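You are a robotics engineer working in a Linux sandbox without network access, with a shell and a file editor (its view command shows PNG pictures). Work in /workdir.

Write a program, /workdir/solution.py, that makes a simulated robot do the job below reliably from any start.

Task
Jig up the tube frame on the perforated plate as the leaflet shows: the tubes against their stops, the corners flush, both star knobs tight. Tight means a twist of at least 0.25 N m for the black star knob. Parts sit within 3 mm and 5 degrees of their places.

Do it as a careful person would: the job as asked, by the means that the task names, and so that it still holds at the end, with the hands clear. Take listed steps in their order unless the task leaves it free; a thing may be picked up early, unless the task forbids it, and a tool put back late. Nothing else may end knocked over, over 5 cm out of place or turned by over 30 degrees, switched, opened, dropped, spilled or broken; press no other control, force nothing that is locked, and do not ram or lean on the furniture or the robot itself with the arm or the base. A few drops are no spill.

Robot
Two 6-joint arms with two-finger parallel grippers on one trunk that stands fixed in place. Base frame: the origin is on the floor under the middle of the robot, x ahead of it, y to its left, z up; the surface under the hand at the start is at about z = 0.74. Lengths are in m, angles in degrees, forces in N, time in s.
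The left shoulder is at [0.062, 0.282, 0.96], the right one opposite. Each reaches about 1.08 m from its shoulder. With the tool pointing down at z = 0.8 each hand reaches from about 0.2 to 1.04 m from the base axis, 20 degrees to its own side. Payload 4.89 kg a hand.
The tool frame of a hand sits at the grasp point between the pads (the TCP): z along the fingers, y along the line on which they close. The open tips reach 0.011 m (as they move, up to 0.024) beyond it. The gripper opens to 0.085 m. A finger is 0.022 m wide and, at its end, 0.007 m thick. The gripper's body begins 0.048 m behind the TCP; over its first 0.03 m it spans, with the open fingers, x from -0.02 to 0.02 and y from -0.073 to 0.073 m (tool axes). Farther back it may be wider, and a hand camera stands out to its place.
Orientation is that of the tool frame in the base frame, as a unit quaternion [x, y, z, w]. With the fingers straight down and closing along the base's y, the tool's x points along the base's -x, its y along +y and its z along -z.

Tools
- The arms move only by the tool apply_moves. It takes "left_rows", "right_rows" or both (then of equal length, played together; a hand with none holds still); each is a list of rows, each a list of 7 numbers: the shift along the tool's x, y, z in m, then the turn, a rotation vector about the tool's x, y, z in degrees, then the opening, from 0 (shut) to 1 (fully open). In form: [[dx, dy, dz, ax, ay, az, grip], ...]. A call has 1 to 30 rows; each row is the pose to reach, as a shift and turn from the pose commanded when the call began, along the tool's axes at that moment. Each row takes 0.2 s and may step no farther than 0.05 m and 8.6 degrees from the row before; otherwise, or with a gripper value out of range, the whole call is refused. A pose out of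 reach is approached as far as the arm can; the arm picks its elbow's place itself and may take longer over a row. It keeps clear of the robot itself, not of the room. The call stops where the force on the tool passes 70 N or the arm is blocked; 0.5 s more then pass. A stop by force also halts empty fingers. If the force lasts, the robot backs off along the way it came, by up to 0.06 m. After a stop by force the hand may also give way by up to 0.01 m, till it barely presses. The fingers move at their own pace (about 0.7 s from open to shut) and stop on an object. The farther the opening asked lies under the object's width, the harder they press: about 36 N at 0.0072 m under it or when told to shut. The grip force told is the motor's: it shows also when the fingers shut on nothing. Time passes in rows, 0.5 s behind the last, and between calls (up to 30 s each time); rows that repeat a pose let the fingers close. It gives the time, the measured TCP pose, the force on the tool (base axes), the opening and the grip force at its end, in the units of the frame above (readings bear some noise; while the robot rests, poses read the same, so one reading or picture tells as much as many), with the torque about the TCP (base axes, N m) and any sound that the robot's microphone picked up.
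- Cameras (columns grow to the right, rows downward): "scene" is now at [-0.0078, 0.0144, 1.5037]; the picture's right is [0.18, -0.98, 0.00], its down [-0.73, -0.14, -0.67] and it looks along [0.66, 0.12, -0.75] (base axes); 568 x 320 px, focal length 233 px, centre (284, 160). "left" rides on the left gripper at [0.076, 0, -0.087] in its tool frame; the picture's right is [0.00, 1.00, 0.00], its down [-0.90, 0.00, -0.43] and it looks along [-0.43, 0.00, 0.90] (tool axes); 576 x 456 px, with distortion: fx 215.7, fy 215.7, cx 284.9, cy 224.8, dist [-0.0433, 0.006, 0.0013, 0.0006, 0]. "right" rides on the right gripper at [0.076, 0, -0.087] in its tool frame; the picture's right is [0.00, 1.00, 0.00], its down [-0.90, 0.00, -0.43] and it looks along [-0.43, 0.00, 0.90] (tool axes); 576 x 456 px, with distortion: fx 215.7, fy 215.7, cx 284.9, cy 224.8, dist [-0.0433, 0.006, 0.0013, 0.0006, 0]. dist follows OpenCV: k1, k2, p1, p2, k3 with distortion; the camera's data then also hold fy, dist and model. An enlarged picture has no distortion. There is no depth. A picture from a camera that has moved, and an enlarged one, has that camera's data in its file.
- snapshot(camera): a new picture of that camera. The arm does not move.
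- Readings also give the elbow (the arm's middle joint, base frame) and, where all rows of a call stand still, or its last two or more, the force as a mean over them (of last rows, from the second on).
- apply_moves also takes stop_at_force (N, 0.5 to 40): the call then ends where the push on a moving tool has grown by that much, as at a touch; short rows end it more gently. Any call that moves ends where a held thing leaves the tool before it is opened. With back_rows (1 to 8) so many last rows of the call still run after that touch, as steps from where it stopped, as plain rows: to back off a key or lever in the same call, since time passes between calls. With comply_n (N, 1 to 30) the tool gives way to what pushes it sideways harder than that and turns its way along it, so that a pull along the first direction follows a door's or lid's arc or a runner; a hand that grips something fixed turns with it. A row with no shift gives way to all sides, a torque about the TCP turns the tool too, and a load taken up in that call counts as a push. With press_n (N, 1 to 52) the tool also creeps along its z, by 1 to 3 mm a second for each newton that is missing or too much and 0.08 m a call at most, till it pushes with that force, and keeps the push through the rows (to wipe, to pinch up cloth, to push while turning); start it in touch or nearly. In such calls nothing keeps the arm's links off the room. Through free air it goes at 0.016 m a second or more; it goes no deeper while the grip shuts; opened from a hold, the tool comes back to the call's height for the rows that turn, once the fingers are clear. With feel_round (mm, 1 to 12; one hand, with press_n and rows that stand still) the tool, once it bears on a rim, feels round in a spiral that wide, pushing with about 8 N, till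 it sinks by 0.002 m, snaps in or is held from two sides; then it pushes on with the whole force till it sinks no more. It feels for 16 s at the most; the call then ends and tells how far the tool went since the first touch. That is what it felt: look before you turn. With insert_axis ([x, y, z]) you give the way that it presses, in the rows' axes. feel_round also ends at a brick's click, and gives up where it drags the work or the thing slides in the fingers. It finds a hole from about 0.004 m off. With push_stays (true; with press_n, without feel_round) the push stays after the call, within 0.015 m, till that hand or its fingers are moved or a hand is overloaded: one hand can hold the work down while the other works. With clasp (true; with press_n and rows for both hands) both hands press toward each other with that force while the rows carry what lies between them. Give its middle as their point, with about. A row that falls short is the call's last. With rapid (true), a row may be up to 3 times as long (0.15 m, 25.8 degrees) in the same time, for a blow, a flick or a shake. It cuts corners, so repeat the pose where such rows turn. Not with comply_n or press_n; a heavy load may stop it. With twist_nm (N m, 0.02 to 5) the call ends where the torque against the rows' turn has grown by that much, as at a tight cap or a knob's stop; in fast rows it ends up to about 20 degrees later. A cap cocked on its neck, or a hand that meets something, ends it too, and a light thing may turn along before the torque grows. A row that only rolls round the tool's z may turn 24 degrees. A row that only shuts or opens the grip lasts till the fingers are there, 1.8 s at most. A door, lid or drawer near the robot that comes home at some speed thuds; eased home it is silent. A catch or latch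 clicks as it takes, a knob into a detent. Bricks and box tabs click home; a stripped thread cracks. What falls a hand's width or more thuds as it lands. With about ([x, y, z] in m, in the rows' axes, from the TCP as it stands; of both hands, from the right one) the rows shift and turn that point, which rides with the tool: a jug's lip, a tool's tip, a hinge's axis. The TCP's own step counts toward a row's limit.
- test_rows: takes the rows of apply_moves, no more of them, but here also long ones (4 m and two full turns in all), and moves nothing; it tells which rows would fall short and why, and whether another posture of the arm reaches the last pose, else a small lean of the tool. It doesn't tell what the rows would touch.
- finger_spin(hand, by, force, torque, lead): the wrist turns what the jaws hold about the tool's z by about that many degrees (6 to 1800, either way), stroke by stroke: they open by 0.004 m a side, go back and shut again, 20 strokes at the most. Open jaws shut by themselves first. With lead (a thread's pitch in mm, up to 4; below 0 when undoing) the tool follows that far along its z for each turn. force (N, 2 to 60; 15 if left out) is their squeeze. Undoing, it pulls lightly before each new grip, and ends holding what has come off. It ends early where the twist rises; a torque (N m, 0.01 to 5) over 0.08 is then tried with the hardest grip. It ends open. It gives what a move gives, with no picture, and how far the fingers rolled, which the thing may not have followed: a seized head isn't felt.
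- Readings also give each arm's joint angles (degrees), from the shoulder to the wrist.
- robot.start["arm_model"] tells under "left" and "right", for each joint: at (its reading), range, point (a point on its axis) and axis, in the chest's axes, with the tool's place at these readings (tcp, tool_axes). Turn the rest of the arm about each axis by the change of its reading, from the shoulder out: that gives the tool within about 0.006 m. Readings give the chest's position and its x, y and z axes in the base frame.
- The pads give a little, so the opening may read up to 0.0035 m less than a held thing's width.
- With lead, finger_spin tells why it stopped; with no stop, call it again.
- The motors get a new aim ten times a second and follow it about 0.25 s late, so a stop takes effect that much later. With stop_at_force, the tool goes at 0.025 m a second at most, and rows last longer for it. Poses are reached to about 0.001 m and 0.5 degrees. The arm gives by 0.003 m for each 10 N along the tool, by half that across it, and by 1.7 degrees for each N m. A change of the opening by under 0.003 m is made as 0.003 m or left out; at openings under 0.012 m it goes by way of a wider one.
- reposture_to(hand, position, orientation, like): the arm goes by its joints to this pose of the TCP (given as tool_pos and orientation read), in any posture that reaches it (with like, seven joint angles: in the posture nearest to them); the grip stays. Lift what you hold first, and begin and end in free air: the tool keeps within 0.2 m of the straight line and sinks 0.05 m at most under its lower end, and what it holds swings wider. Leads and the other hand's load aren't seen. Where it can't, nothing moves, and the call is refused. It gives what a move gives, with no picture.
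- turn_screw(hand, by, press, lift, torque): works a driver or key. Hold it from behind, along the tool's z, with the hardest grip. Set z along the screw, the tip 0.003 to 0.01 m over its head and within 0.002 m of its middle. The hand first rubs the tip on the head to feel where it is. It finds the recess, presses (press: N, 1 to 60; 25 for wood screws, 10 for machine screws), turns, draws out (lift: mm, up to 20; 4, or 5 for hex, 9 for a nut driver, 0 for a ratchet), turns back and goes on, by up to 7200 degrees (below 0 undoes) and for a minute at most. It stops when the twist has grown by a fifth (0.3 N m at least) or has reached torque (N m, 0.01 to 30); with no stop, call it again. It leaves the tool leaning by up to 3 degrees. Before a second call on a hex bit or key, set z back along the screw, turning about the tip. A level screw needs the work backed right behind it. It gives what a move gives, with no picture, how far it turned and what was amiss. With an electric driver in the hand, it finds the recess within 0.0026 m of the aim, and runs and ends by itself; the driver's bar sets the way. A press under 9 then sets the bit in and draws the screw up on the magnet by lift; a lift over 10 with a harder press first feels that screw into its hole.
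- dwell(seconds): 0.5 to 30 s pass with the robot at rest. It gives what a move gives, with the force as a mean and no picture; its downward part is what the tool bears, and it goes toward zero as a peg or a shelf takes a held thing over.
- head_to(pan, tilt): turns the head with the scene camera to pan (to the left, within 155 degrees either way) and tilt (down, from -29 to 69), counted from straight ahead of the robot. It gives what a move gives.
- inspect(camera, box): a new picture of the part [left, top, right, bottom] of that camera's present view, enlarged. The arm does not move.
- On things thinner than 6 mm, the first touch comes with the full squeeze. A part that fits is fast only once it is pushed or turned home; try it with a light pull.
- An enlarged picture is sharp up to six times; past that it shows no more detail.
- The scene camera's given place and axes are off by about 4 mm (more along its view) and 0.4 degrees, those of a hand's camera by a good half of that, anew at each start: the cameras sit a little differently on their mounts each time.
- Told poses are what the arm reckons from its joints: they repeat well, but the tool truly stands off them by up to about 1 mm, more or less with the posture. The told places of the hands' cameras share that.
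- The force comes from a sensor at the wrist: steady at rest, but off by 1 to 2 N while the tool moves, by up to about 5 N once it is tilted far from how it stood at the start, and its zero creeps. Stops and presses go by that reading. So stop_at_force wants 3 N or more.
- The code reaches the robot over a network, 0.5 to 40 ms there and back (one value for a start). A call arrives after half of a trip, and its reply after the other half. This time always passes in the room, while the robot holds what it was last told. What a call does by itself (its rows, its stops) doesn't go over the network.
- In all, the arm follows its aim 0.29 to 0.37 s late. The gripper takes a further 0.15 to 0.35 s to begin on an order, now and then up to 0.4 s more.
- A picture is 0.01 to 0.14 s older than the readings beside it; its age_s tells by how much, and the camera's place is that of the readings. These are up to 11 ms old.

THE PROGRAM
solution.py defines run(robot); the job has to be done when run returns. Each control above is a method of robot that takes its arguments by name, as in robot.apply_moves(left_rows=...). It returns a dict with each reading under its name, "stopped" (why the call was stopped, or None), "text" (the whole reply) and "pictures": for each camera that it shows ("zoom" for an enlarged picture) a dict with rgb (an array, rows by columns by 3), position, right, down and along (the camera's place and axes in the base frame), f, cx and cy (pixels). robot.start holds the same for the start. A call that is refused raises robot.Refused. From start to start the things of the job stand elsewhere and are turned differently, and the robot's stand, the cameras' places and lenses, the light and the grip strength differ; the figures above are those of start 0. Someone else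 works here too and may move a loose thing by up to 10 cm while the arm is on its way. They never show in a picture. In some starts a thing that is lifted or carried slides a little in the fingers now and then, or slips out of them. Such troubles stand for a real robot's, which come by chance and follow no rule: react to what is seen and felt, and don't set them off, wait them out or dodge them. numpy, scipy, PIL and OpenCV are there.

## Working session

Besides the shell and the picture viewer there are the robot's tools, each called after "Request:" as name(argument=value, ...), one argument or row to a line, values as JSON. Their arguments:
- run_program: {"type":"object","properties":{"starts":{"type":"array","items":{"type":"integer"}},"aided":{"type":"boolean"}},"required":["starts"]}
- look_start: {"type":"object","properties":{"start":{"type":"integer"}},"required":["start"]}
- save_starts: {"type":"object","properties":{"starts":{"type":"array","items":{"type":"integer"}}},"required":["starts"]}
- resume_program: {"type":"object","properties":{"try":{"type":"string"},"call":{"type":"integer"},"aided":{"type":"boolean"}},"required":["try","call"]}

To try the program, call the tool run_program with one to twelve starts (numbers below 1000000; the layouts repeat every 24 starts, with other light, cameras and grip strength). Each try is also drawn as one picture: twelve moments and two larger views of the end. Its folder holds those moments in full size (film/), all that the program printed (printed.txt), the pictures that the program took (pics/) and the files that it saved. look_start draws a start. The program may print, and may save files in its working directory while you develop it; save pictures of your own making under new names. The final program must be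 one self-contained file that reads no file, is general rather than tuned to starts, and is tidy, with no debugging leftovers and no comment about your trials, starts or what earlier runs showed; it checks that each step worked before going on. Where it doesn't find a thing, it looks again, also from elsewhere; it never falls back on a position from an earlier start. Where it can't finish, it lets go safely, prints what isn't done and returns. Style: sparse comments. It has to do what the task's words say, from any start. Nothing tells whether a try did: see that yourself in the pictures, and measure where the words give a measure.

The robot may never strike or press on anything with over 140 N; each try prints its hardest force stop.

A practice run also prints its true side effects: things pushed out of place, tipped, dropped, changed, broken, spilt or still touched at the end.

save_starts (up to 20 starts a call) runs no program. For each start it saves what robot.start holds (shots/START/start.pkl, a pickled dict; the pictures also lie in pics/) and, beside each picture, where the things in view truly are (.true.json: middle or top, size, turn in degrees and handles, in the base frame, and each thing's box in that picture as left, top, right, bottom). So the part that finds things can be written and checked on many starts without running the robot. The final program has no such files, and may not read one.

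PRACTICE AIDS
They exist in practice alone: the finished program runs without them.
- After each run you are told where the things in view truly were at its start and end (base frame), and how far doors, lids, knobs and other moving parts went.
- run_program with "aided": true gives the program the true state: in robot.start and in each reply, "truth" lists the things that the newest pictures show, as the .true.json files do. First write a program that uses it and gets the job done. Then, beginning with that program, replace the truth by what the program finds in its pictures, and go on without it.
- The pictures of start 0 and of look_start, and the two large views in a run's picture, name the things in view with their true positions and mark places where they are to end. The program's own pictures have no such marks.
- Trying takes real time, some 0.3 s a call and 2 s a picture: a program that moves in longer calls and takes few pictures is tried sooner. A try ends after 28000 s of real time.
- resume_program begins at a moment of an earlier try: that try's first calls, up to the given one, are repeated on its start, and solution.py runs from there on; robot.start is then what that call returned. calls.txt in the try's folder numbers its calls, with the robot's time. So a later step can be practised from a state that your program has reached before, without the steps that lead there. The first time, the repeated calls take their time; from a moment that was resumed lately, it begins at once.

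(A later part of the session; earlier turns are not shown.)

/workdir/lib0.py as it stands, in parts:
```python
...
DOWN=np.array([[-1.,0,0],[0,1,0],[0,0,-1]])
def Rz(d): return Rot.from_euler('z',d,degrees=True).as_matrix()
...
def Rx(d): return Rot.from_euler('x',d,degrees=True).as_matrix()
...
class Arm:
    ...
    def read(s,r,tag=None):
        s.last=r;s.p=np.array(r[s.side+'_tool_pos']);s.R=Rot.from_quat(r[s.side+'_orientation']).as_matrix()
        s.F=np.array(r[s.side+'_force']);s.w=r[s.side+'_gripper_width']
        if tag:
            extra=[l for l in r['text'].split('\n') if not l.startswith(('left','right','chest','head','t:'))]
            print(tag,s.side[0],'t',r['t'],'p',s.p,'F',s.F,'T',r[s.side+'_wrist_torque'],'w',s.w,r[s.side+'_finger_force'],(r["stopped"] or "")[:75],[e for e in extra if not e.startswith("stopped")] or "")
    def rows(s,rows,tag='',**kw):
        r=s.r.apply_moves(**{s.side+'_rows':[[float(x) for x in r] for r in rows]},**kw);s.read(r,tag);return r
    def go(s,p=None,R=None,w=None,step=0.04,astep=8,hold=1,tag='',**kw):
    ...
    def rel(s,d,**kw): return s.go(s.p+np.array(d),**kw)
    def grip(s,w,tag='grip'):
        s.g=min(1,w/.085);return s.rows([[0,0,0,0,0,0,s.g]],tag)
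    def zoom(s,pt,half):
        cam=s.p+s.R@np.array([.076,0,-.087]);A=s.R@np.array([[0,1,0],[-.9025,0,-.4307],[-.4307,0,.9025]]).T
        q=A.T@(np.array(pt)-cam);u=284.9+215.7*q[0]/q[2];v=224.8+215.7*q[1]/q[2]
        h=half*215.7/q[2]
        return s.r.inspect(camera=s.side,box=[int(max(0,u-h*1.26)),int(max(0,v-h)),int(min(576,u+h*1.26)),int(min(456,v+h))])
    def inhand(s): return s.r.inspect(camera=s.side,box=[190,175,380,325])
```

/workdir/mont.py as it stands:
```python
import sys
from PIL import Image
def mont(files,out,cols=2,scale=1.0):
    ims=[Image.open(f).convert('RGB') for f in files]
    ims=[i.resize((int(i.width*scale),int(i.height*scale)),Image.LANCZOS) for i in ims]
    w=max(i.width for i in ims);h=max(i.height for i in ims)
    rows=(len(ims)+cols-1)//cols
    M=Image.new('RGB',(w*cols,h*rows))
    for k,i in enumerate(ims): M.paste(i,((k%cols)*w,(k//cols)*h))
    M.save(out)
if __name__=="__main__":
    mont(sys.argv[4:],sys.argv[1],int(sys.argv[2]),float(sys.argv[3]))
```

Request:
resume_program(
  try="005_start0",
  call=64,
  aided=true,
)

```text
start 0: the program ran to its end; ended at 443 s after 241 calls; force stops 1, the hardest at 70 N; side effects: jig knob is still touched; picture: runs/006_start0/film.png
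truly, at the start (base frame, m): silver stop middle [0.57, 0.38, 0.766], turned -90.0 degrees; silver stop middle [0.529, 0.18, 0.76], turned -149.0 degrees; silver stop middle [0.62, 0.38, 0.766], turned -90.0 degrees; silver stop middle [0.62, 0.33, 0.766], turned -90.0 degrees; silver stop middle [0.67, 0.38, 0.766], turned -90.0 degrees; silver stop middle [0.67, 0.33, 0.766], turned -90.0 degrees; brass locating pin middle [0.514, 0.358, 0.764], turned 111.0 degrees; long square tube middle [0.673, -0.115, 0.752], turned -11.0 degrees; short square tube middle [0.628, -0.279, 0.752], turned -1.0 degrees; orange clamp bar middle [0.592, 0.493, 0.746], turned 140.0 degrees; thrust ring middle [0.534, 0.612, 0.744], turned -15.0 degrees; long square tube middle [0.66, -0.196, 0.752], turned 0.0 degrees; short square tube middle [0.781, -0.283, 0.752], turned 10.0 degrees; orange clamp bar middle [0.719, 0.529, 0.746], turned -8.0 degrees; thrust ring middle [0.779, 0.406, 0.744], turned 159.0 degrees; drilled cross plate middle [0.75, -0.427, 0.745], turned 121.0 degrees
truly, at the end (base frame, m): silver stop middle [0.595, 0.2, 0.784], turned -91.0 degrees; silver stop middle [0.695, -0.05, 0.784], turned 151.0 degrees; silver stop middle [0.795, 0.2, 0.784], turned -90.0 degrees; silver stop middle [0.595, 0.0, 0.784], turned -98.0 degrees; silver stop middle [0.695, 0.25, 0.784], turned -30.0 degrees; silver stop middle [0.795, 0.0, 0.784], turned -90.0 degrees; brass locating pin middle [0.745, 0.1, 0.788], turned 12.0 degrees; brass locating pin middle [0.645, 0.1, 0.788], turned 110.0 degrees; long square tube middle [0.626, -0.114, 0.752], turned -8.0 degrees; short square tube middle [0.696, 0.225, 0.794], turned 0.0 degrees; orange clamp bar middle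 [0.696, 0.0, 0.813], turned 90.0 degrees; thrust ring middle [0.695, 0.0, 0.823], turned -15.0 degrees; long square tube middle [0.621, 0.1, 0.794], turned 90.0 degrees; short square tube middle [0.694, -0.024, 0.794], turned 0.0 degrees; orange clamp bar middle [0.695, 0.2, 0.813], turned -90.0 degrees; thrust ring middle [0.696, 0.2, 0.823], turned 158.0 degrees
 F [ 0.1 -0.1 -0.4] T [0.03, 0.01, 0.01] w 0.0281 35.4  ['stops so far: 1, the hardest at 70 N']
hover l t 395.6 p [ 0.6953 -0.0007  0.878 ] F [0.8 0.2 0.1] T [-0.01, 0.11, 0.02] w 0.0281 35.4  ['stops so far: 1, the hardest at 70 N']
insert 0.8437 l t 398.5 p [0.6952 0.0007 0.8436] F [ 0.3 -0.5  1.7] T [0.08, 0.03, 0.01] w 0.0281 35.7 stopped in row 11 (left hand): the force on the tool changed by as much as  ['stops so far: 1, the hardest at 70 N']
grip l t 399.8 p [0.6952 0.0007 0.8435] F [ 0.4 -0.3  0.8] T [0.05, 0.04, 0.02] w 0.0368 0.0  ['stops so far: 1, the hardest at 70 N']
up l t 401.2 p [0.695  0.0006 0.9427] F [ 0.7 -0.2  0.4] T [0.04, 0.08, 0.01] w 0.0368 0.1  ['stops so far: 1, the hardest at 70 N']
at l t 409.3 p [0.7791 0.4062 0.7651] F [ 0.5 -0.2  0.3] T [0.03, 0.05, 0.02] w 0.0397 0.0  ['stops so far: 1, the hardest at 70 N']
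grip l t 410.6 p [0.779  0.4063 0.7652] F [ 0.3 -0.4  0.5] T [0.09, 0.04, 0.02] w 0.0275 36.2  ['stops so far: 1, the hardest at 70 N']
lift l t 412.2 p [0.779  0.4063 0.795 ] F [ 0.6 -0.7 -0.3] T [0.11, 0.07, 0.0] w 0.0275 35.5  ['stops so far: 1, the hardest at 70 N']
hover l t 418.3 p [0.6945 0.2006 0.8779] F [ 0.2 -0.2 -0.4] T [0.04, 0.02, 0.01] w 0.0275 36.4  ['stops so far: 1, the hardest at 70 N']
insert 0.8437 l t 421.1 p [0.6953 0.2001 0.8444] F [ 1.2 -0.1  1.1] T [0.01, 0.12, 0.01] w 0.0275 35.5 stopped in row 11 (left hand): the force on the tool changed by as much as  ['stops so far: 1, the hardest at 70 N']
grip l t 422.3 p [0.6952 0.2001 0.8444] F [0.9 0.1 0.4] T [-0.01, 0.13, 0.02] w 0.0368 0.0  ['stops so far: 1, the hardest at 70 N']
up l t 423.8 p [0.6951 0.2    0.9441] F [ 0.2 -0.5  0. ] T [0.08, 0.02, -0.01] w 0.0368 0.1  ['stops so far: 1, the hardest at 70 N']
at l t 430.9 p [0.8581 0.3956 0.774 ] F [ 0.4 -0.3  1.4] T [0.05, 0.04, 0.01] w 0.0589 0.0  ['stops so far: 1, the hardest at 70 N']
grip l t 433.0 p [0.8582 0.3955 0.775 ] F [ 0.4 -0.1  3.2] T [0.0, 0.07, 0.01] w 0.0435 35.6  ['stops so far: 1, the hardest at 70 N']
lift l t 434.6 p [0.8576 0.3955 0.8044] F [ 0.1 -0.4 -0.5] T [0.06, 0.0, 0.0] w 0.0435 34.8  ['stops so far: 1, the hardest at 70 N']
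hover l t 440.9 p [0.695  0.2    0.8871] F [ 0.3 -0.2  0.1] T [0.04, 0.02, 0.02] w 0.0435 35.2  ['stops so far: 1, the hardest at 70 N']
knob l t 442.6 p [0.6949 0.2002 0.879 ] F [ 0.3 -0.6  0.6] T [0.09, 0.0, 0.02] w 0.0432 35.7 stopped in row 6 (left hand): the force on the tool changed by as much as w ['stops so far: 1, the hardest at 70 N']
```

```bash
cd /workdir; grep -v -E "^(up|hover)" runs/006_start0/printed.txt | sed "s/\['stops so far.*//" | cut -c1-140 | sed 's/stopped in row.*/STOP/' | head -64 | tail -46; ls runs/006_start0/pics | grep png | tr '\n' ' '
```

```text
insert 0.8155 l t 172.0 p [0.6452 0.1001 0.8155] F [ 0.4 -0.4  1.6] T [0.06, 0.03, 0.01] w 0.0119 36.0 STOP
grip l t 173.2 p [0.6452 0.1001 0.8155] F [ 0.4 -0.2  0.8] T [0.04, 0.04, 0.02] w 0.0235 0.0  
at l t 182.8 p [0.8504 0.5247 0.7913] F [ 1.  -0.4  0.2] T [0.06, 0.15, 0.01] w 0.0296 0.0  
grip l t 184.1 p [0.8504 0.5247 0.7914] F [ 0.9 -0.2  0.3] T [0.09, 0.13, 0.02] w 0.0116 35.6  
lift l t 185.7 p [0.85   0.5245 0.8218] F [ 0.5 -0.2 -0.9] T [0.02, 0.06, -0.01] w 0.0116 35.7  
insert 0.8155 l t 195.3 p [0.7454 0.1    0.8167] F [ 0.9 -0.8  0.9] T [0.15, 0.07, 0.03] w 0.0116 36.1 STOP
grip l t 196.5 p [0.7455 0.1    0.8167] F [ 0.6 -0.9  0.2] T [0.13, 0.08, 0.02] w 0.0241 0.1  
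at r t 209.1 p [ 0.6525 -0.1121  0.7713] F [ 0.5 -3.2  5.3] T [0.05, 0.05, 0.05] w 0.0412 2.2  
grip r t 210.5 p [ 0.6516 -0.1108  0.7725] F [0.6 0.  5.7] T [0.1, -0.01, 0.05] w 0.0273 23.1  
lift r t 211.6 p [ 0.6511 -0.1108  0.7926] F [-0.1 -0.4  0.3] T [0.02, -0.03, 0.0] w 0.0 29.0 STOP
insert 0.8126 r t 222.1 p [0.769  0.0783 0.8084] F [-0.2 -0.4  0.3] T [0.04, -0.05, 0.01] w 0.0 28.5  
grip r t 223.6 p [0.769  0.0782 0.8084] F [-0.5 -0.3  0.2] T [0.01, -0.09, 0.01] w 0.0328 0.1  
at r t 233.2 p [ 0.6379 -0.196   0.7704] F [ 0.3 -0.4  0.4] T [0.04, 0.04, 0.02] w 0.0368 0.1  
grip r t 234.4 p [ 0.6379 -0.1958  0.7705] F [-0.4  0.   1.5] T [0.0, 0.22, 0.16] w 0.0252 35.9  
lift r t 236.0 p [ 0.6376 -0.1959  0.8008] F [-0.3 -0.2 -3.6] T [-0.01, 0.04, -0.01] w 0.0252 35.5  
insert 0.8126 r t 246.5 p [0.6216 0.0782 0.8127] F [-0.7  0.3 -2.2] T [0.07, -0.07, 0.04] w 0.0249 36.0 STOP
grip r t 247.7 p [0.6216 0.0782 0.8128] F [-0.4 -0.1  0.3] T [0.0, -0.06, 0.0] w 0.0336 0.1  
at r t 257.3 p [ 0.5977 -0.2783  0.7711] F [ 0.2 -0.1  0.5] T [0.0, 0.02, 0.01] w 0.0377 0.1  
grip r t 258.8 p [ 0.5977 -0.2783  0.7711] F [ 0.8 -0.2  0.6] T [-0.01, -0.04, 0.01] w 0.0249 36.1  
lift r t 260.4 p [ 0.5982 -0.2784  0.8005] F [-0.4 -0.5 -1.9] T [0.03, -0.01, 0.0] w 0.0249 36.0  
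insert 0.8126 r t 270.5 p [0.6653 0.2251 0.813 ] F [-0.4 -1.   5.1] T [-0.01, 0.17, -0.03] w 0.0249 35.8  
grip r t 272.6 p [0.6653 0.2251 0.8131] F [ 0.2 -0.5 -0.1] T [0.03, 0.01, 0.03] w 0.0331 0.0  
at r t 282.8 p [ 0.7518 -0.2878  0.7699] F [-0.1 -0.6  0.5] T [0.08, -0.04, 0.02] w 0.0371 0.1  
grip r t 284.4 p [ 0.7518 -0.2878  0.77  ] F [-0.5 -0.9  0.2] T [0.09, -0.19, 0.01] w 0.0249 35.8  
lift r t 286.1 p [ 0.7512 -0.288   0.7999] F [-0.4 -0.4 -1.9] T [0.01, 0.0, -0.02] w 0.0249 36.5  
insert 0.8126 r t 295.3 p [ 0.6648 -0.0239  0.812 ] F [ 0.  -0.3  1.3] T [0.0, 0.09, 0.01] w 0.0249 36.0 STOP
grip r t 296.6 p [ 0.6648 -0.0239  0.812 ] F [-0.2 -0.9  1. ] T [0.11, -0.04, 0.0] w 0.0331 0.0  
at r t 306.1 p [ 0.7509 -0.4276  0.7638] F [-0.2 -0.1  0.4] T [-0.01, -0.04, 0.02] w 0.0551 0.1  
grip r t 308.0 p [ 0.7509 -0.4275  0.7639] F [-0.5 -0.2  0.1] T [0.07, -0.24, 0.03] w 0.04 36.3  
lift r t 309.6 p [ 0.7504 -0.4273  0.7939] F [-0.2 -0.3 -4.1] T [0.03, -0.02, -0.02] w 0.04 35.6  
insert 0.8137 r t 320.0 p [0.6951 0.1005 0.8139] F [ 0.  -0.6 -2.1] T [0.03, 0.03, 0.06] w 0.04 36.0 STOP
grip r t 321.3 p [0.6952 0.1005 0.814 ] F [ 0.1 -0.6  0.3] T [0.05, 0.01, 0.03] w 0.0505 0.1  
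at l t 333.5 p [0.5918 0.4931 0.7644] F [ 0.5 -0.1  0.3] T [0.03, 0.06, 0.02] w 0.0548 0.1  
grip l t 335.3 p [0.5917 0.493  0.7645] F [0.8 0.7 0.4] T [0.02, 0.0, -0.01] w 0.04 35.5  
lift l t 337.0 p [0.5923 0.4928 0.7949] F [ 0.2 -0.1 -1.1] T [0.01, 0.01, 0.0] w 0.04 35.1  
insert 0.8317 l t 348.2 p [0.6954 0.0001 0.8316] F [0.1 0.3 0.8] T [-0.01, 0.08, 0.02] w 0.04 35.1 STOP
grip l t 349.4 p [0.6954 0.0001 0.8316] F [ 0.1 -0.1  0.7] T [0.03, 0.0, 0.01] w 0.0505 0.1  
at l t 359.6 p [0.7181 0.5292 0.7649] F [ 0.5 -0.2  0.5] T [0.03, 0.07, 0.03] w 0.0551 0.0  
grip l t 361.0 p [0.7182 0.5292 0.765 ] F [ 0.1 -0.4  0.7] T [0.21, 0.05, 0.06] w 0.04 36.1  
lift l t 362.6 p [0.7184 0.5294 0.7946] F [ 0.7 -0.2 -1.9] T [0.05, 0.08, -0.01] w 0.04 35.7  
insert 0.8317 l t 373.4 p [0.6955 0.1998 0.8321] F [0.  0.  0.9] T [0.03, 0.04, 0.06] w 0.04 35.7 STOP
grip l t 374.6 p [0.6955 0.1997 0.8321] F [ 0.4 -0.5  0.6] T [0.07, 0.04, 0.03] w 0.0505 0.1  
at l t 384.4 p [0.5349 0.612  0.7644] F [ 0.3 -0.2  0.6] T [0.03, 0.02, 0.02] w 0.0403 0.1  
grip l t 385.9 p [0.5348 0.612  0.7644] F [ 0.4 -0.7  0.5] T [0.1, 0.05, 0.01] w 0.0281 35.4  
lift l t 387.5 p [0.5349 0.6121 0.7944] F [ 0.1 -0.1 -0.4] T [0.03, 0.01, 0.01] w 0.0281 35.4  
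insert 0.8437 l t 398.5 p [0.6952 0.0007 0.8436] F [ 0.3 -0.5  1.7] T [0.08, 0.03, 0.01] w 0.0281 35.7 STOP
078_left.png 083_zoom.png 093_zoom.png 103_zoom.png 112_zoom.png 122_zoom.png 131_zoom.png 141_zoom.png 150_zoom.png 159_zoom.png 168_zoom.png 178_zoom.png 187_zoom.png 196_zoom.png 205_zoom.png 214_zoom.png 223_zoom.png 232_zoom.png 241_zoom.png 249_zoom.png 258_zoom.png 268_zoom.png 277_zoom.png 285_zoom.png 294_zoom.png 303_zoom.png 311_zoom.png 320_zoom.png 328_zoom.png 337_zoom.png 345_zoom.png 348_zoom.png 
```

```bash
cd /workdir; tail -3 runs/006_start0/calls.txt; grep -E " r t 20[5-9]" runs/006_start0/printed.txt | cut -c1-220| head -4; cd runs/006_start0/pics; python3 ../../../mont.py ../../../v/a.png 4 0.75 141_zoom.png 150_zoom.png 178_zoom.png 205_zoom.png 223_zoom.png 249_zoom.png 258_zoom.png 277_zoom.png 311_zoom.png 337_zoom.png 345_zoom.png 348_zoom.png
```

```text
303 440.9 s apply_moves
304 442.6 s apply_moves
305 442.6 s inspect
at r t 209.1 p [ 0.6525 -0.1121  0.7713] F [ 0.5 -3.2  5.3] T [0.05, 0.05, 0.05] w 0.0412 2.2  ['stops so far: 1, the hardest at 70 N']
```

View /workdir/v/a.png

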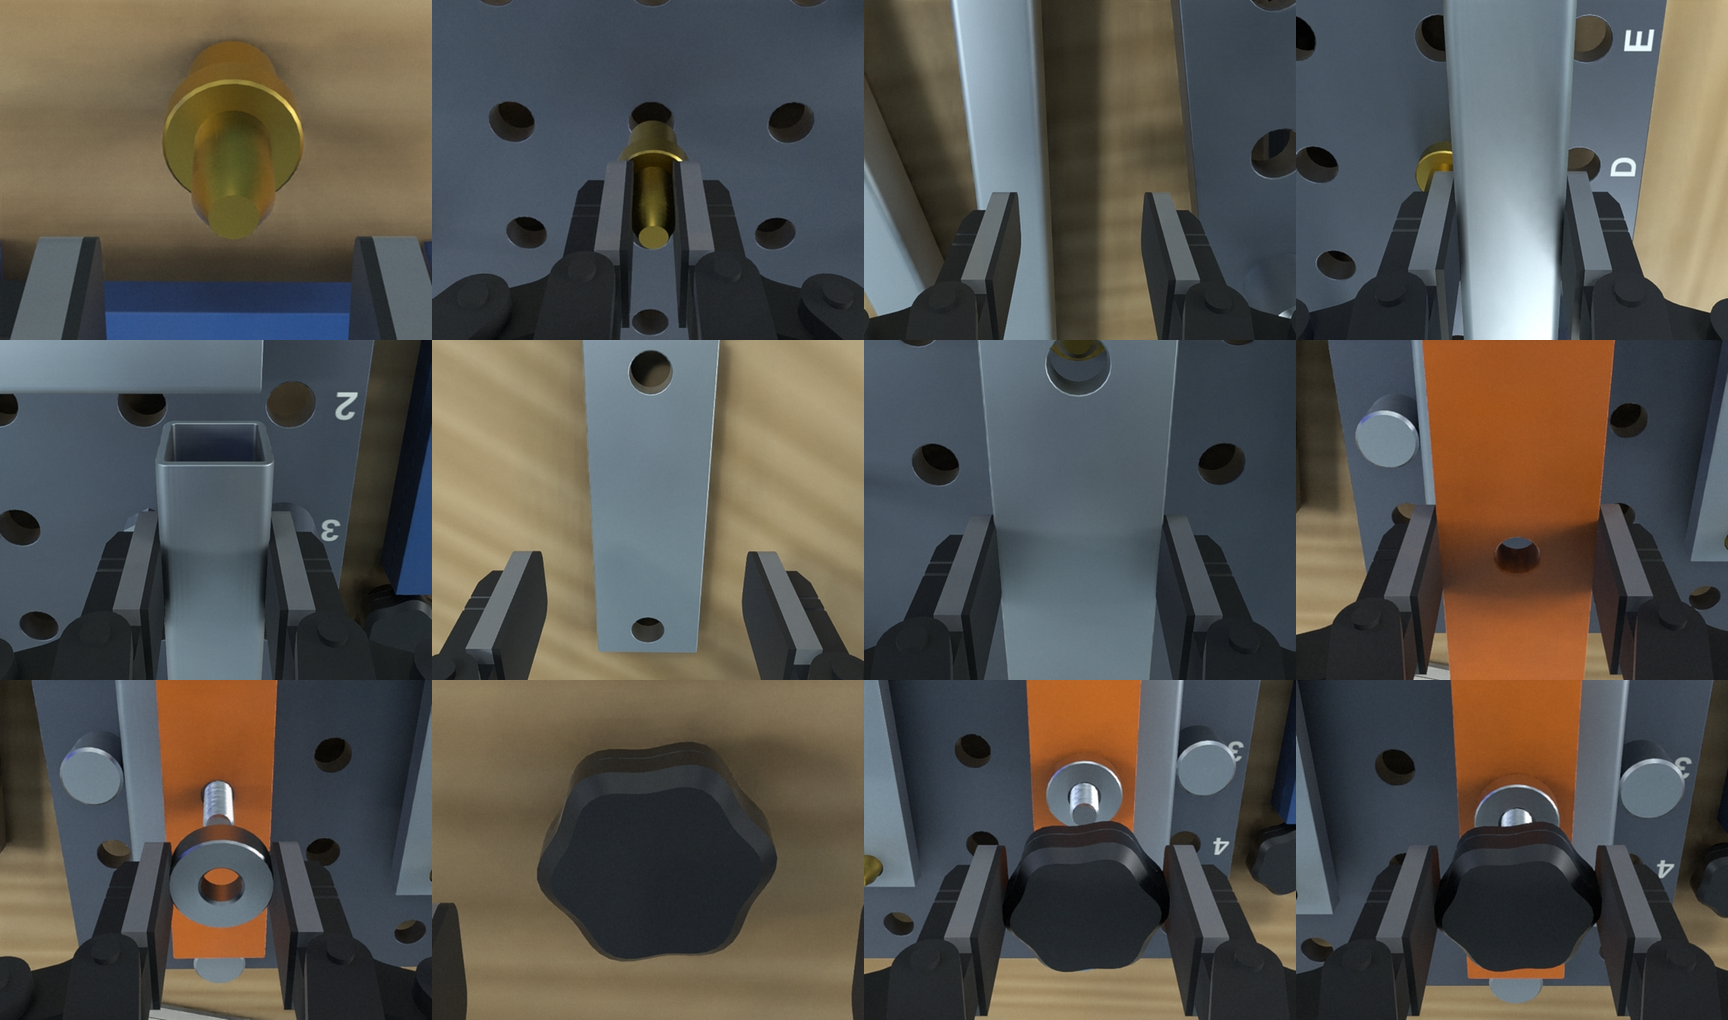

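```bash
cd /workdir; sed -i 's/if not e.startswith("stopped")/if not e.startswith(("stopped","stops so"))/; s/\[:75\]/[:150]/' lib0.py
cat lib0.py > solution.py; cat >> solution.py <<'EOF'
def run(robot):
    L=Arm(robot,'left',0);Rr=Arm(robot,'right')
    print(robot.start['truth'] if 'truth' in robot.start else None)
    L.rows([[0,0,0,0,0,0,0]]*3,'press',press_n=6)
    L.go(R=Rz(-0)@DOWN,hold=0,tag='x') if 0 else None
    L.rows([[0,0,0,0,0,8*k,0] for k in range(1,16)],'turn',press_n=6,twist_nm=.3)
    L.rows([[0,0,0,0,0,0,0]]*2,'still')
    for k in range(4):
        r=robot.finger_spin(hand='left',by=1800,force=15,torque=0.5,lead=1.25);L.read(r,'spin')
        print({k:v for k,v in r.items() if not k.startswith(('right','text','chest','pictures'))})
        L.inhand()
        if r['stopped']: break
    L.rel([0,0,.05],w=.06)
    Rr.go([0.6,-0.1,1.0],DOWN,w=.035)
    L.go([0.6,.3,1.0],DOWN)
    L.go([0.5,.1,1.0],DOWN)
    L.go([0.5,.1,1.0],Rx(-50)@Rz(-90)@DOWN,tag='look')
    Rr.go([0.5,-0.1,1.0],Rz(90)@DOWN,w=.035,tag='pose')
    L.zoom([0.5,-.1,1.03],.06)
    print(L.last['text'])
EOF
```

```text
(no output)
```

Request:
resume_program(
  try="006_start0",
  call=305,
  aided=true,
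)

```text
start 0: the program ran to its end; ended at 466 s after 12 calls; force stops 1, the hardest at 70 N; side effects: none; picture: runs/007_start0/film.png
truly, at the start (base frame, m): silver stop middle [0.57, 0.38, 0.766], turned -90.0 degrees; silver stop middle [0.529, 0.18, 0.76], turned -149.0 degrees; silver stop middle [0.62, 0.38, 0.766], turned -90.0 degrees; silver stop middle [0.62, 0.33, 0.766], turned -90.0 degrees; silver stop middle [0.67, 0.38, 0.766], turned -90.0 degrees; silver stop middle [0.67, 0.33, 0.766], turned -90.0 degrees; brass locating pin middle [0.514, 0.358, 0.764], turned 111.0 degrees; long square tube middle [0.673, -0.115, 0.752], turned -11.0 degrees; short square tube middle [0.628, -0.279, 0.752], turned -1.0 degrees; orange clamp bar middle [0.592, 0.493, 0.746], turned 140.0 degrees; thrust ring middle [0.534, 0.612, 0.744], turned -15.0 degrees; long square tube middle [0.66, -0.196, 0.752], turned 0.0 degrees; short square tube middle [0.781, -0.283, 0.752], turned 10.0 degrees; orange clamp bar middle [0.719, 0.529, 0.746], turned -8.0 degrees; thrust ring middle [0.779, 0.406, 0.744], turned 159.0 degrees; drilled cross plate middle [0.75, -0.427, 0.745], turned 121.0 degrees
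truly, at the end (base frame, m): silver stop middle [0.595, 0.2, 0.784], turned -91.0 degrees; silver stop middle [0.736, -0.047, 0.794], turned 21.0 degrees; silver stop middle [0.795, 0.2, 0.784], turned -90.0 degrees; silver stop middle [0.595, 0.0, 0.784], turned -99.0 degrees; silver stop middle [0.695, 0.25, 0.784], turned -30.0 degrees; silver stop middle [0.795, 0.0, 0.784], turned -83.0 degrees; brass locating pin middle [0.85, 0.524, 0.764], turned 12.0 degrees; brass locating pin middle [0.514, 0.358, 0.764], turned 111.0 degrees; long square tube middle [0.626, -0.114, 0.752], turned -8.0 degrees; orange clamp bar middle [0.688, 0.04, 0.803], turned -77.0 degrees; thrust ring middle [0.534, 0.612, 0.744], turned -15.0 degrees; long square tube middle [0.62, 0.1, 0.794], turned 90.0 degrees; short square tube middle [0.695, -0.021, 0.803], turned 2.0 degrees; orange clamp bar middle [0.719, 0.529, 0.746], turned -8.0 degrees; thrust ring middle [0.779, 0.406, 0.744], turned 159.0 degrees; drilled cross plate middle [0.698, 0.1, 0.787], turned 90.0 degrees
in', 'centre': [0.85, 0.524, 0.764], 'size': [0.022, 0.022, 0.048], 'yaw': 12.0, 'tilt': 0, 'foot_top_z': [0.74, 0.788]}, {'name': 'brass locating pin', 'centre': [0.514, 0.358, 0.764], 'size': [0.022, 0.022, 0.048], 'yaw': 111.0, 'tilt': 0, 'foot_top_z': [0.74, 0.788]}, {'name': 'long square tube', 'centre': [0.626, -0.114, 0.752], 'size': [0.274, 0.025, 0.025], 'yaw': -8.0, 'tilt': 0, 'foot_top_z': [0.74, 0.765]}, {'name': 'short square tube', 'centre': [0.698, 0.225, 0.794], 'size': [0.123, 0.025, 0.025], 'yaw': 0.0, 'tilt': 0, 'foot_top_z': [0.782, 0.807]}, {'name': 'orange clamp bar', 'centre': [0.688, 0.04, 0.803], 'size': [0.04, 0.16, 0.012], 'yaw': -77.0, 'tilt': 170, 'foot_top_z': [0.782, 0.823]},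 {'name': 'long square tube', 'centre': [0.62, 0.1, 0.794], 'size': [0.274, 0.025, 0.025], 'yaw': 90.0, 'tilt': 0, 'foot_top_z': [0.782, 0.807]}, {'name': 'short square tube', 'centre': [0.695, -0.021, 0.803], 'size': [0.123, 0.025, 0.025], 'yaw': 2.0, 'tilt': 29, 'foot_top_z': [0.781, 0.824]}, {'name': 'orange clamp bar', 'centre': [0.719, 0.529, 0.746], 'size': [0.04, 0.16, 0.012], 'yaw': -8.0, 'tilt': 0, 'foot_top_z': [0.74, 0.752]}, {'name': 'thrust ring', 'centre': [0.779, 0.406, 0.744], 'size': [0.027, 0.027, 0.009], 'yaw': 159.0, 'tilt': 0, 'foot_top_z': [0.74, 0.749]}, {'name': 'drilled cross plate', 'centre': [0.698, 0.1, 0.787], 'size': [0.04, 0.123, 0.01], 'yaw': 90.0, 'tilt': 0, 'foot_top_z': [0.782, 0.792]}]}
look l t 462.8 p [0.5008 0.1002 1.    ] F [ 0.5 -0.4  1.9] T [0.27, 0.06, -0.03] w 0.0597 0.1  
pose r t 466.0 p [ 0.5011 -0.0994  1.0006] F [ 0.5 -0.7  0.7] T [0.09, 0.07, -0.01] w 0.0357 0.1  
t: 462.8
left_tool_pos: [0.5008, 0.1002, 1.0]
left_orientation: [0.637, 0.643, -0.3, 0.302]
left_force: [0.5, -0.4, 1.9]
left_wrist_torque: [0.27, 0.06, -0.03]
left_gripper_width: 0.0597
left_finger_force: 0.1
left_joint angles: [-0.1, 3.0, 0.0, 123.1, 126.5, 39.6, -89.3]
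left_elbow: [0.082, 0.413, 1.3841]
right_tool_pos: [0.5995, -0.1001, 0.9999]
right_orientation: [-0.002, 1.0, -0.001, 0.001]
right_force: [-0.4, -0.6, -0.6]
right_wrist_torque: [0.04, -0.07, -0.01]
right_gripper_width: 0.0357
right_finger_force: 0.0
right_joint angles: [18.4, 19.1, 0.0, 88.6, 107.8, 90.1, 18.2]
right_elbow: [0.1901, -0.3692, 1.362]
left joints allow a turn about the tool's z of: [80.0, -260.0]
chest position: [-0.0, -0.0001, 0.9599]
chest axes: [[1.0, 0.0, 0.0], [0.0, 1.0, 0.0], [0.0, 0.0, 1.0]]
head pan, tilt: [-11.9, 36.1]
stops so far: 1, the hardest at 70 N
```

```bash
cd /workdir; ls runs/007_start0/pics | tail -4 | tr '\n' ' '; cat lib0.py > solution.py; cat >> solution.py <<'EOF'
def run(robot):
    L=Arm(robot,'left');Rr=Arm(robot,'right')
    C=np.array([0.695,0.1002])
    def hole(c,r): return C+[(r-3)*.05,(3-'ABCDEFG'.index(c))*.05]
    def pick(A,xy,z,yaw,w,top,half):
        R=Rz(yaw)@DOWN
        A.go([*A.p[:2],0.93]);A.go([*xy,0.93],R,w=w)
        A.go([*xy,z+0.04],R)
        A.go([*xy,z+.004],R,hold=2);A.go([*xy,z],R,hold=2,tag='at')
        A.grip(0);A.go([*xy,0.93])
    def place(A,xy,z,yaw,drop,w,f=8,feel=True):
        R=Rz(yaw)@DOWN
        A.go([*xy,0.93],R);A.go([*xy,z+drop+.015],R,hold=2)
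        A.go([*xy,z+drop+.003],R,hold=2)
        A.go([*xy,z-.004],R,stop_at_force=f,tag='insert %.4f'%z,step=.004)
        if A.p[2]>z+.003 and feel:
            A.rows([[0,0,0,0,0,0,0]]*3,'feel',press_n=10,feel_round=4)
        A.grip(w);A.rel([0,0,0.1])
    L.go([.6,.5,1.0],DOWN)
    for src,yaw,sgn in (((.66,-.196),0,-1),((.673,-.115),-11,1)):
        for k in range(2):
            Rr.go([*src,.93],Rz(yaw)@DOWN,w=.037);Rr.go([*src,.82],Rz(yaw)@DOWN)
            r=robot.snapshot(camera='right')
            t=min([t for t in r['truth']['things'] if t['name'].startswith('long')],key=lambda t:np.hypot(*(np.array(t['centre'][:2])-src)))
            src=t['centre'][:2];yaw=t['yaw'];print(t)
        pick(Rr,np.array(src),.747+.0236,yaw,.037,.765,.06)
        place(Rr,C+[sgn*.0744,0],.789+.0236,90,.005,.033,feel=False)
    Rr.go([.6,-.35,1.0],DOWN)
    pick(L,(.719,.529),.7425+.0222,82,.055,.752,.06)
    place(L,hole('B',3),.8095+.0222,0,.043,.05)
    pick(L,(.779,.406),.7412+.0235,0,.04,.749,.025)
    place(L,hole('B',3),.8202+.0235,0,.031,.036)
    pick(L,(.8578,.3956),.754+.0222,30,.058,.766,.03)
    xy=hole('B',3)
    L.go([*xy,.93],DOWN);L.go([*xy,.85+.014+.0222+.015],DOWN,hold=2);L.inhand()
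    L.go([*xy,.85+.014+.0222+.003],DOWN,hold=2,tag='hover')
    L.go([*xy,.85],DOWN,stop_at_force=6,step=.003,tag='knob')
    for k in range(5):
        r=robot.finger_spin(hand='left',by=720 if k==0 else 1800,force=15,torque=0.5,lead=1.25);L.read(r,'spin')
        print({k:v for k,v in r.items() if not k.startswith(('right','text','chest','pictures','truth'))})
        L.inhand()
        if r['stopped']: break
    L.rel([0,0,.05],w=.06)
    robot.snapshot(camera='left')
EOF
python3 mont.py v/a.png 1 1.5 $(ls runs/007_start0/pics/*zoom.png | tail -1)
```

```text
355_zoom.json 355_zoom.png 363_zoom.json 363_zoom.png 
```

View /workdir/v/a.png

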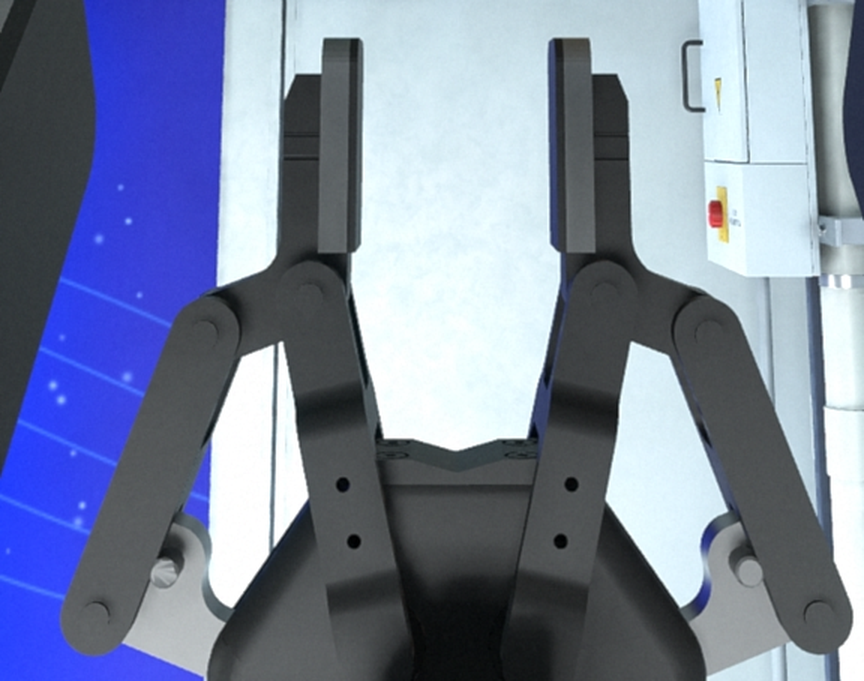

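Request:
run_program(
  starts=[0],
  aided=true,
)

```text
start 0: the program crashed; ended at 5 s after 4 calls; force stops 0; side effects: none; picture: runs/008_start0/film.png
truly, at the start (base frame, m): silver stop middle [0.57, 0.38, 0.766], turned -90.0 degrees; silver stop middle [0.529, 0.18, 0.76], turned -149.0 degrees; silver stop middle [0.62, 0.38, 0.766], turned -90.0 degrees; silver stop middle [0.62, 0.33, 0.766], turned -90.0 degrees; silver stop middle [0.67, 0.38, 0.766], turned -90.0 degrees; silver stop middle [0.67, 0.33, 0.766], turned -90.0 degrees; brass locating pin middle [0.514, 0.358, 0.764], turned 111.0 degrees; long square tube middle [0.673, -0.115, 0.752], turned -11.0 degrees; short square tube middle [0.628, -0.279, 0.752], turned -1.0 degrees; orange clamp bar middle [0.592, 0.493, 0.746], turned 140.0 degrees; thrust ring middle [0.534, 0.612, 0.744], turned -15.0 degrees; long square tube middle [0.66, -0.196, 0.752], turned 0.0 degrees; short square tube middle [0.781, -0.283, 0.752], turned 10.0 degrees; orange clamp bar middle [0.719, 0.529, 0.746], turned -8.0 degrees; thrust ring middle [0.779, 0.406, 0.744], turned 159.0 degrees; drilled cross plate middle [0.75, -0.427, 0.745], turned 121.0 degrees
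truly, at the end (base frame, m): silver stop middle [0.57, 0.38, 0.766], turned -90.0 degrees; silver stop middle [0.529, 0.18, 0.76], turned -149.0 degrees; silver stop middle [0.62, 0.38, 0.766], turned -90.0 degrees; silver stop middle [0.62, 0.33, 0.766], turned -90.0 degrees; silver stop middle [0.67, 0.38, 0.766], turned -90.0 degrees; silver stop middle [0.67, 0.33, 0.766], turned -90.0 degrees; brass locating pin middle [0.85, 0.524, 0.764], turned 12.0 degrees; brass locating pin middle [0.514, 0.358, 0.764], turned 111.0 degrees; long square tube middle [0.673, -0.115, 0.752], turned -11.0 degrees; short square tube middle [0.628, -0.279, 0.752], turned -1.0 degrees; orange clamp bar middle [0.592, 0.493, 0.746], turned 140.0 degrees; thrust ring middle [0.534, 0.612, 0.744], turned -15.0 degrees; long square tube middle [0.66, -0.196, 0.752], turned 0.0 degrees; short square tube middle [0.781, -0.283, 0.752], turned 10.0 degrees; orange clamp bar middle [0.719, 0.529, 0.746], turned -8.0 degrees; thrust ring middle [0.779, 0.406, 0.744], turned 159.0 degrees
Traceback (most recent call last):
  File "solution.py", line 62, in run
    t=min([t for t in r['truth']['things'] if t['name'].startswith('long')],key=lambda t:np.hypot(*(np.array(t['centre'][:2])-src)))
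                      ~~~~~~~~~~^^^^^^^^^^
TypeError: list indices must be integers or slices, not str
```

```bash
cd /workdir; sed -i "s/r\['truth'\]\['things'\]/r['truth']/" solution.py
```

```text
(no output)
```

Request:
run_program(
  starts=[0],
  aided=true,
)

```text
start 0: the program ran to its end; ended at 198 s after 84 calls; force stops 0; side effects: none; picture: runs/009_start0/film.png
truly, at the start (base frame, m): silver stop middle [0.57, 0.38, 0.766], turned -90.0 degrees; silver stop middle [0.529, 0.18, 0.76], turned -149.0 degrees; silver stop middle [0.62, 0.38, 0.766], turned -90.0 degrees; silver stop middle [0.62, 0.33, 0.766], turned -90.0 degrees; silver stop middle [0.67, 0.38, 0.766], turned -90.0 degrees; silver stop middle [0.67, 0.33, 0.766], turned -90.0 degrees; brass locating pin middle [0.514, 0.358, 0.764], turned 111.0 degrees; long square tube middle [0.673, -0.115, 0.752], turned -11.0 degrees; short square tube middle [0.628, -0.279, 0.752], turned -1.0 degrees; orange clamp bar middle [0.592, 0.493, 0.746], turned 140.0 degrees; thrust ring middle [0.534, 0.612, 0.744], turned -15.0 degrees; long square tube middle [0.66, -0.196, 0.752], turned 0.0 degrees; short square tube middle [0.781, -0.283, 0.752], turned 10.0 degrees; orange clamp bar middle [0.719, 0.529, 0.746], turned -8.0 degrees; thrust ring middle [0.779, 0.406, 0.744], turned 159.0 degrees; drilled cross plate middle [0.75, -0.427, 0.745], turned 121.0 degrees
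truly, at the end (base frame, m): silver stop middle [0.57, 0.38, 0.766], turned -90.0 degrees; silver stop middle [0.529, 0.18, 0.76], turned -149.0 degrees; silver stop middle [0.62, 0.38, 0.766], turned -90.0 degrees; silver stop middle [0.62, 0.33, 0.766], turned -90.0 degrees; silver stop middle [0.67, 0.38, 0.766], turned -90.0 degrees; silver stop middle [0.67, 0.33, 0.766], turned -90.0 degrees; brass locating pin middle [0.85, 0.524, 0.764], turned 12.0 degrees; brass locating pin middle [0.514, 0.358, 0.764], turned 111.0 degrees; long square tube middle [0.769, 0.101, 0.794], turned 90.0 degrees; short square tube middle [0.628, -0.279, 0.752], turned -1.0 degrees; orange clamp bar middle [0.592, 0.493, 0.746], turned 140.0 degrees; long square tube middle [0.621, 0.1, 0.794], turned 90.0 degrees; short square tube middle [0.781, -0.283, 0.752], turned 10.0 degrees; orange clamp bar middle [0.696, 0.2, 0.813], turned -90.0 degrees; thrust ring middle [0.696, 0.199, 0.823], turned 159.0 degrees; drilled cross plate middle [0.75, -0.427, 0.745], turned 121.0 degrees
ool changed by as much as was asked; the commanded pose now lies on the row's line, as far along as t 
grip l t 81.8 p [0.6954 0.1997 0.8317] F [ 0.5 -0.4 -0.4] T [0.07, 0.06, 0.01] w 0.0505 0.0  
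at l t 90.3 p [0.7794 0.4064 0.7654] F [ 0.8 -0.4 -0.1] T [0.07, 0.1, 0.01] w 0.0403 0.0  
grip l t 91.8 p [0.7793 0.4065 0.7654] F [ 0.6 -0.4  0.1] T [0.07, 0.06, -0.01] w 0.0275 35.9  
insert 0.8437 l t 100.9 p [0.6955 0.1997 0.8443] F [0.9 0.4 1.4] T [-0.03, 0.15, 0.02] w 0.0275 35.9 stopped in row 11 (left hand): the force on the tool changed by as much as was asked; the commanded pose now lies on the row's line, as far along as t 
grip l t 102.1 p [0.6955 0.1996 0.8443] F [0.8 0.4 0.5] T [-0.05, 0.11, 0.01] w 0.0368 0.0  
at l t 110.7 p [0.8576 0.3955 0.7761] F [ 0.5 -0.1  0.3] T [0.03, 0.06, 0.02] w 0.0589 0.1  
grip l t 112.8 p [0.8577 0.3954 0.7763] F [ 0.4 -0.2  2.8] T [0.04, 0.08, 0.01] w 0.0435 35.7  
hover l t 119.1 p [0.6955 0.1998 0.8893] F [ 0.2 -0.4  0. ] T [0.06, 0.02, 0.02] w 0.0435 35.7  
knob l t 120.7 p [0.6953 0.1997 0.8804] F [ 0.4 -0.2  1.4] T [0.03, 0.07, 0.03] w 0.0435 35.6 stopped in row 5 (left hand): the force on the tool changed by as much as was asked; the commanded pose now lies on the row's line, as far along as th 
spin l t 174.8 p [0.6948 0.2003 0.8788] F [0.5 0.3 0.3] T [-0.05, 0.06, 0.01] w 0.0653 0.1  ['fingers rolled: 720.0', 'strokes: 6']
{'stopped': None, 't': 174.8, 'left_tool_pos': [0.6948, 0.2003, 0.8788], 'left_orientation': [0.003, 1.0, -0.003, 0.005], 'left_force': [0.5, 0.3, 0.3], 'left_mean force': [0.68, 0.09, 0.18], 'left_wrist_torque': [-0.05, 0.06, 0.01], 'left_gripper_width': 0.0653, 'left_finger_force': 0.1, 'left_joint angles': [7.5, 31.2, 0.0, 90.1, 122.0, 89.8, 7.2], 'left_elbow': [0.278, 0.3839, 1.3231], 'head pan, tilt': [10.5, 48.2], 'fingers rolled': 720.0, 'strokes': 6}
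spin l t 197.0 p [0.6923 0.2061 0.8857] F [ 0.8 -0.1  0.1] T [0.03, 0.11, 0.0] w 0.0 27.7 the grip shut on nothing ['fingers rolled: 160.0', 'strokes: 2']
{'stopped': 'the grip shut on nothing', 't': 197.0, 'left_tool_pos': [0.6923, 0.2061, 0.8857], 'left_orientation': [-0.168, 0.985, -0.019, 0.011], 'left_force': [0.8, -0.1, 0.1], 'left_mean force': [0.97, -0.23, 1.07], 'left_wrist_torque': [0.03, 0.11, 0.0], 'left_gripper_width': 0.0, 'left_finger_force': 27.7, 'left_joint angles': [6.4, 29.7, 0.0, 91.9, 123.5, 88.2, 25.9], 'left_elbow': [0.2677, 0.3891, 1.3289], 'head pan, tilt': [10.5, 48.2], 'fingers rolled': 160.0, 'strokes': 2}
```

```bash
cd /workdir; cut -c1-420 runs/009_start0/printed.txt | grep -v -E "^(grip|at)"
```

```text
{'name': 'long square tube', 'centre': [0.66, -0.196, 0.752], 'size': [0.274, 0.025, 0.025], 'yaw': 0.0, 'tilt': 0, 'foot_top_z': [0.74, 0.765]}
{'name': 'long square tube', 'centre': [0.66, -0.196, 0.752], 'size': [0.274, 0.025, 0.025], 'yaw': 0.0, 'tilt': 0, 'foot_top_z': [0.74, 0.765]}
insert 0.8126 r t 25.1 p [0.6211 0.101  0.8129] F [-0.2 -0.3 -2.5] T [0.09, -0.02, 0.01] w 0.0249 35.6 stopped in row 4 (right hand): the force on the tool changed by as much as was asked; the commanded pose now lies on the row's line, as far along as t 
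{'name': 'long square tube', 'centre': [0.673, -0.115, 0.752], 'size': [0.274, 0.025, 0.025], 'yaw': -11.0, 'tilt': 0, 'foot_top_z': [0.74, 0.765]}
{'name': 'long square tube', 'centre': [0.673, -0.115, 0.752], 'size': [0.274, 0.025, 0.025], 'yaw': -11.0, 'tilt': 0, 'foot_top_z': [0.74, 0.765]}
insert 0.8126 r t 53.0 p [0.7691 0.1008 0.8124] F [-0.8 -1.4  3.6] T [0.29, 0.14, 0.04] w 0.0249 35.8  
insert 0.8317 l t 80.5 p [0.6954 0.1998 0.8317] F [-1.5  0.6  2.3] T [-0.09, 0.22, -0.06] w 0.04 35.6 stopped in row 14 (left hand): the force on the tool changed by as much as was asked; the commanded pose now lies on the row's line, as far along as t 
insert 0.8437 l t 100.9 p [0.6955 0.1997 0.8443] F [0.9 0.4 1.4] T [-0.03, 0.15, 0.02] w 0.0275 35.9 stopped in row 11 (left hand): the force on the tool changed by as much as was asked; the commanded pose now lies on the row's line, as far along as t 
hover l t 119.1 p [0.6955 0.1998 0.8893] F [ 0.2 -0.4  0. ] T [0.06, 0.02, 0.02] w 0.0435 35.7  
knob l t 120.7 p [0.6953 0.1997 0.8804] F [ 0.4 -0.2  1.4] T [0.03, 0.07, 0.03] w 0.0435 35.6 stopped in row 5 (left hand): the force on the tool changed by as much as was asked; the commanded pose now lies on the row's line, as far along as th 
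spin l t 174.8 p [0.6948 0.2003 0.8788] F [0.5 0.3 0.3] T [-0.05, 0.06, 0.01] w 0.0653 0.1  ['fingers rolled: 720.0', 'strokes: 6']
{'stopped': None, 't': 174.8, 'left_tool_pos': [0.6948, 0.2003, 0.8788], 'left_orientation': [0.003, 1.0, -0.003, 0.005], 'left_force': [0.5, 0.3, 0.3], 'left_mean force': [0.68, 0.09, 0.18], 'left_wrist_torque': [-0.05, 0.06, 0.01], 'left_gripper_width': 0.0653, 'left_finger_force': 0.1, 'left_joint angles': [7.5, 31.2, 0.0, 90.1, 122.0, 89.8, 7.2], 'left_elbow': [0.278, 0.3839, 1.3231], 'head pan, tilt': [10.5, 48.
spin l t 197.0 p [0.6923 0.2061 0.8857] F [ 0.8 -0.1  0.1] T [0.03, 0.11, 0.0] w 0.0 27.7 the grip shut on nothing ['fingers rolled: 160.0', 'strokes: 2']
{'stopped': 'the grip shut on nothing', 't': 197.0, 'left_tool_pos': [0.6923, 0.2061, 0.8857], 'left_orientation': [-0.168, 0.985, -0.019, 0.011], 'left_force': [0.8, -0.1, 0.1], 'left_mean force': [0.97, -0.23, 1.07], 'left_wrist_torque': [0.03, 0.11, 0.0], 'left_gripper_width': 0.0, 'left_finger_force': 27.7, 'left_joint angles': [6.4, 29.7, 0.0, 91.9, 123.5, 88.2, 25.9], 'left_elbow': [0.2677, 0.3891, 1.3289], 'he
```

```bash
cd /workdir; python3 mont.py v/a.png 4 0.75 $(ls runs/009_start0/pics/*.png | tail -4)
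```

```text
(no output)
```

View /workdir/v/a.png

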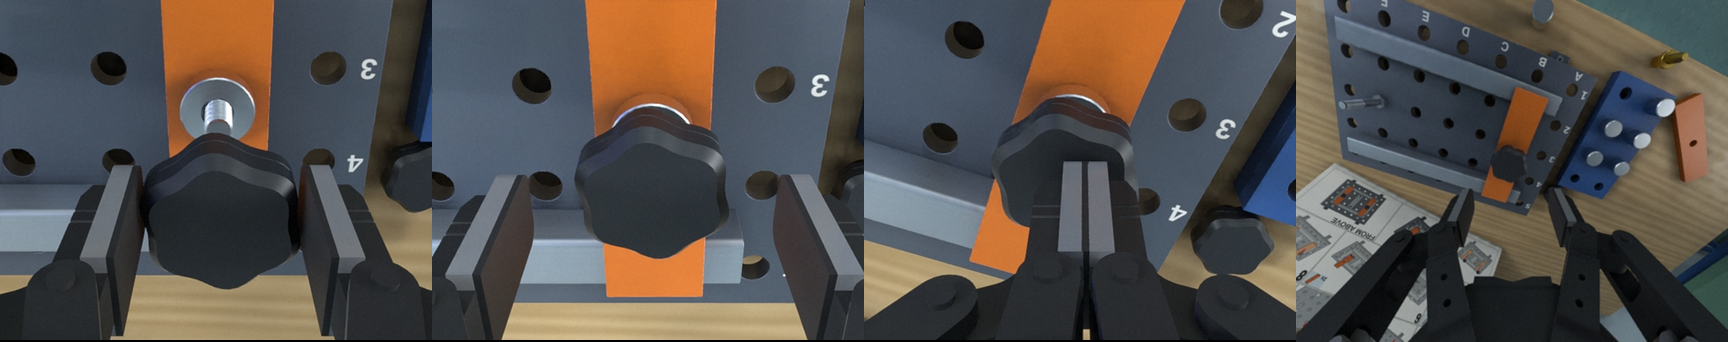

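```bash
cd /workdir; grep -n "120.7" runs/009_start0/calls.txt; cat lib0.py > solution.py; cat >> solution.py <<'EOF'
def run(robot):
    L=Arm(robot,'left',0)
    L.read(robot.start,'start');L.inhand()
    def show(r): print('   j7',r['left_joint angles'][-1],r.get("left joints allow a turn about the tool's z of"),r.get('left_mean force'))
    show(L.rows([[0,0,0,0,0,0,0]]*3,'press',press_n=5))
    show(L.rows([[0,0,0,0,0,-20*k,0] for k in range(1,7)],'back',press_n=5))
    for s in range(5):
        for q in range(3):
            r=L.rows([[0,0,0,0,0,20*k,0] for k in range(1,5)],'turn',press_n=4,twist_nm=.15);show(r)
            if r['stopped']: break
        L.inhand()
        if r['stopped']: break
        L.grip(.056)
        L.rows([[0,0,0,0,0,-24*k,L.g] for k in range(1,11)],'unwind')
        L.grip(0)
    for k in range(8):
        r=L.rows([[0,0,0,0,0,2*k,0] for k in range(1,4)]+[[0,0,0,0,0,6,0]]*2,'tight');show(r)
        if abs(r['left_wrist_torque'][2])>.6:break
    L.inhand()
    L.grip(.06)
    L.rel([0,0,.1])
    robot.snapshot(camera='left')
EOF
```

```text
78:78 120.7 s apply_moves
```

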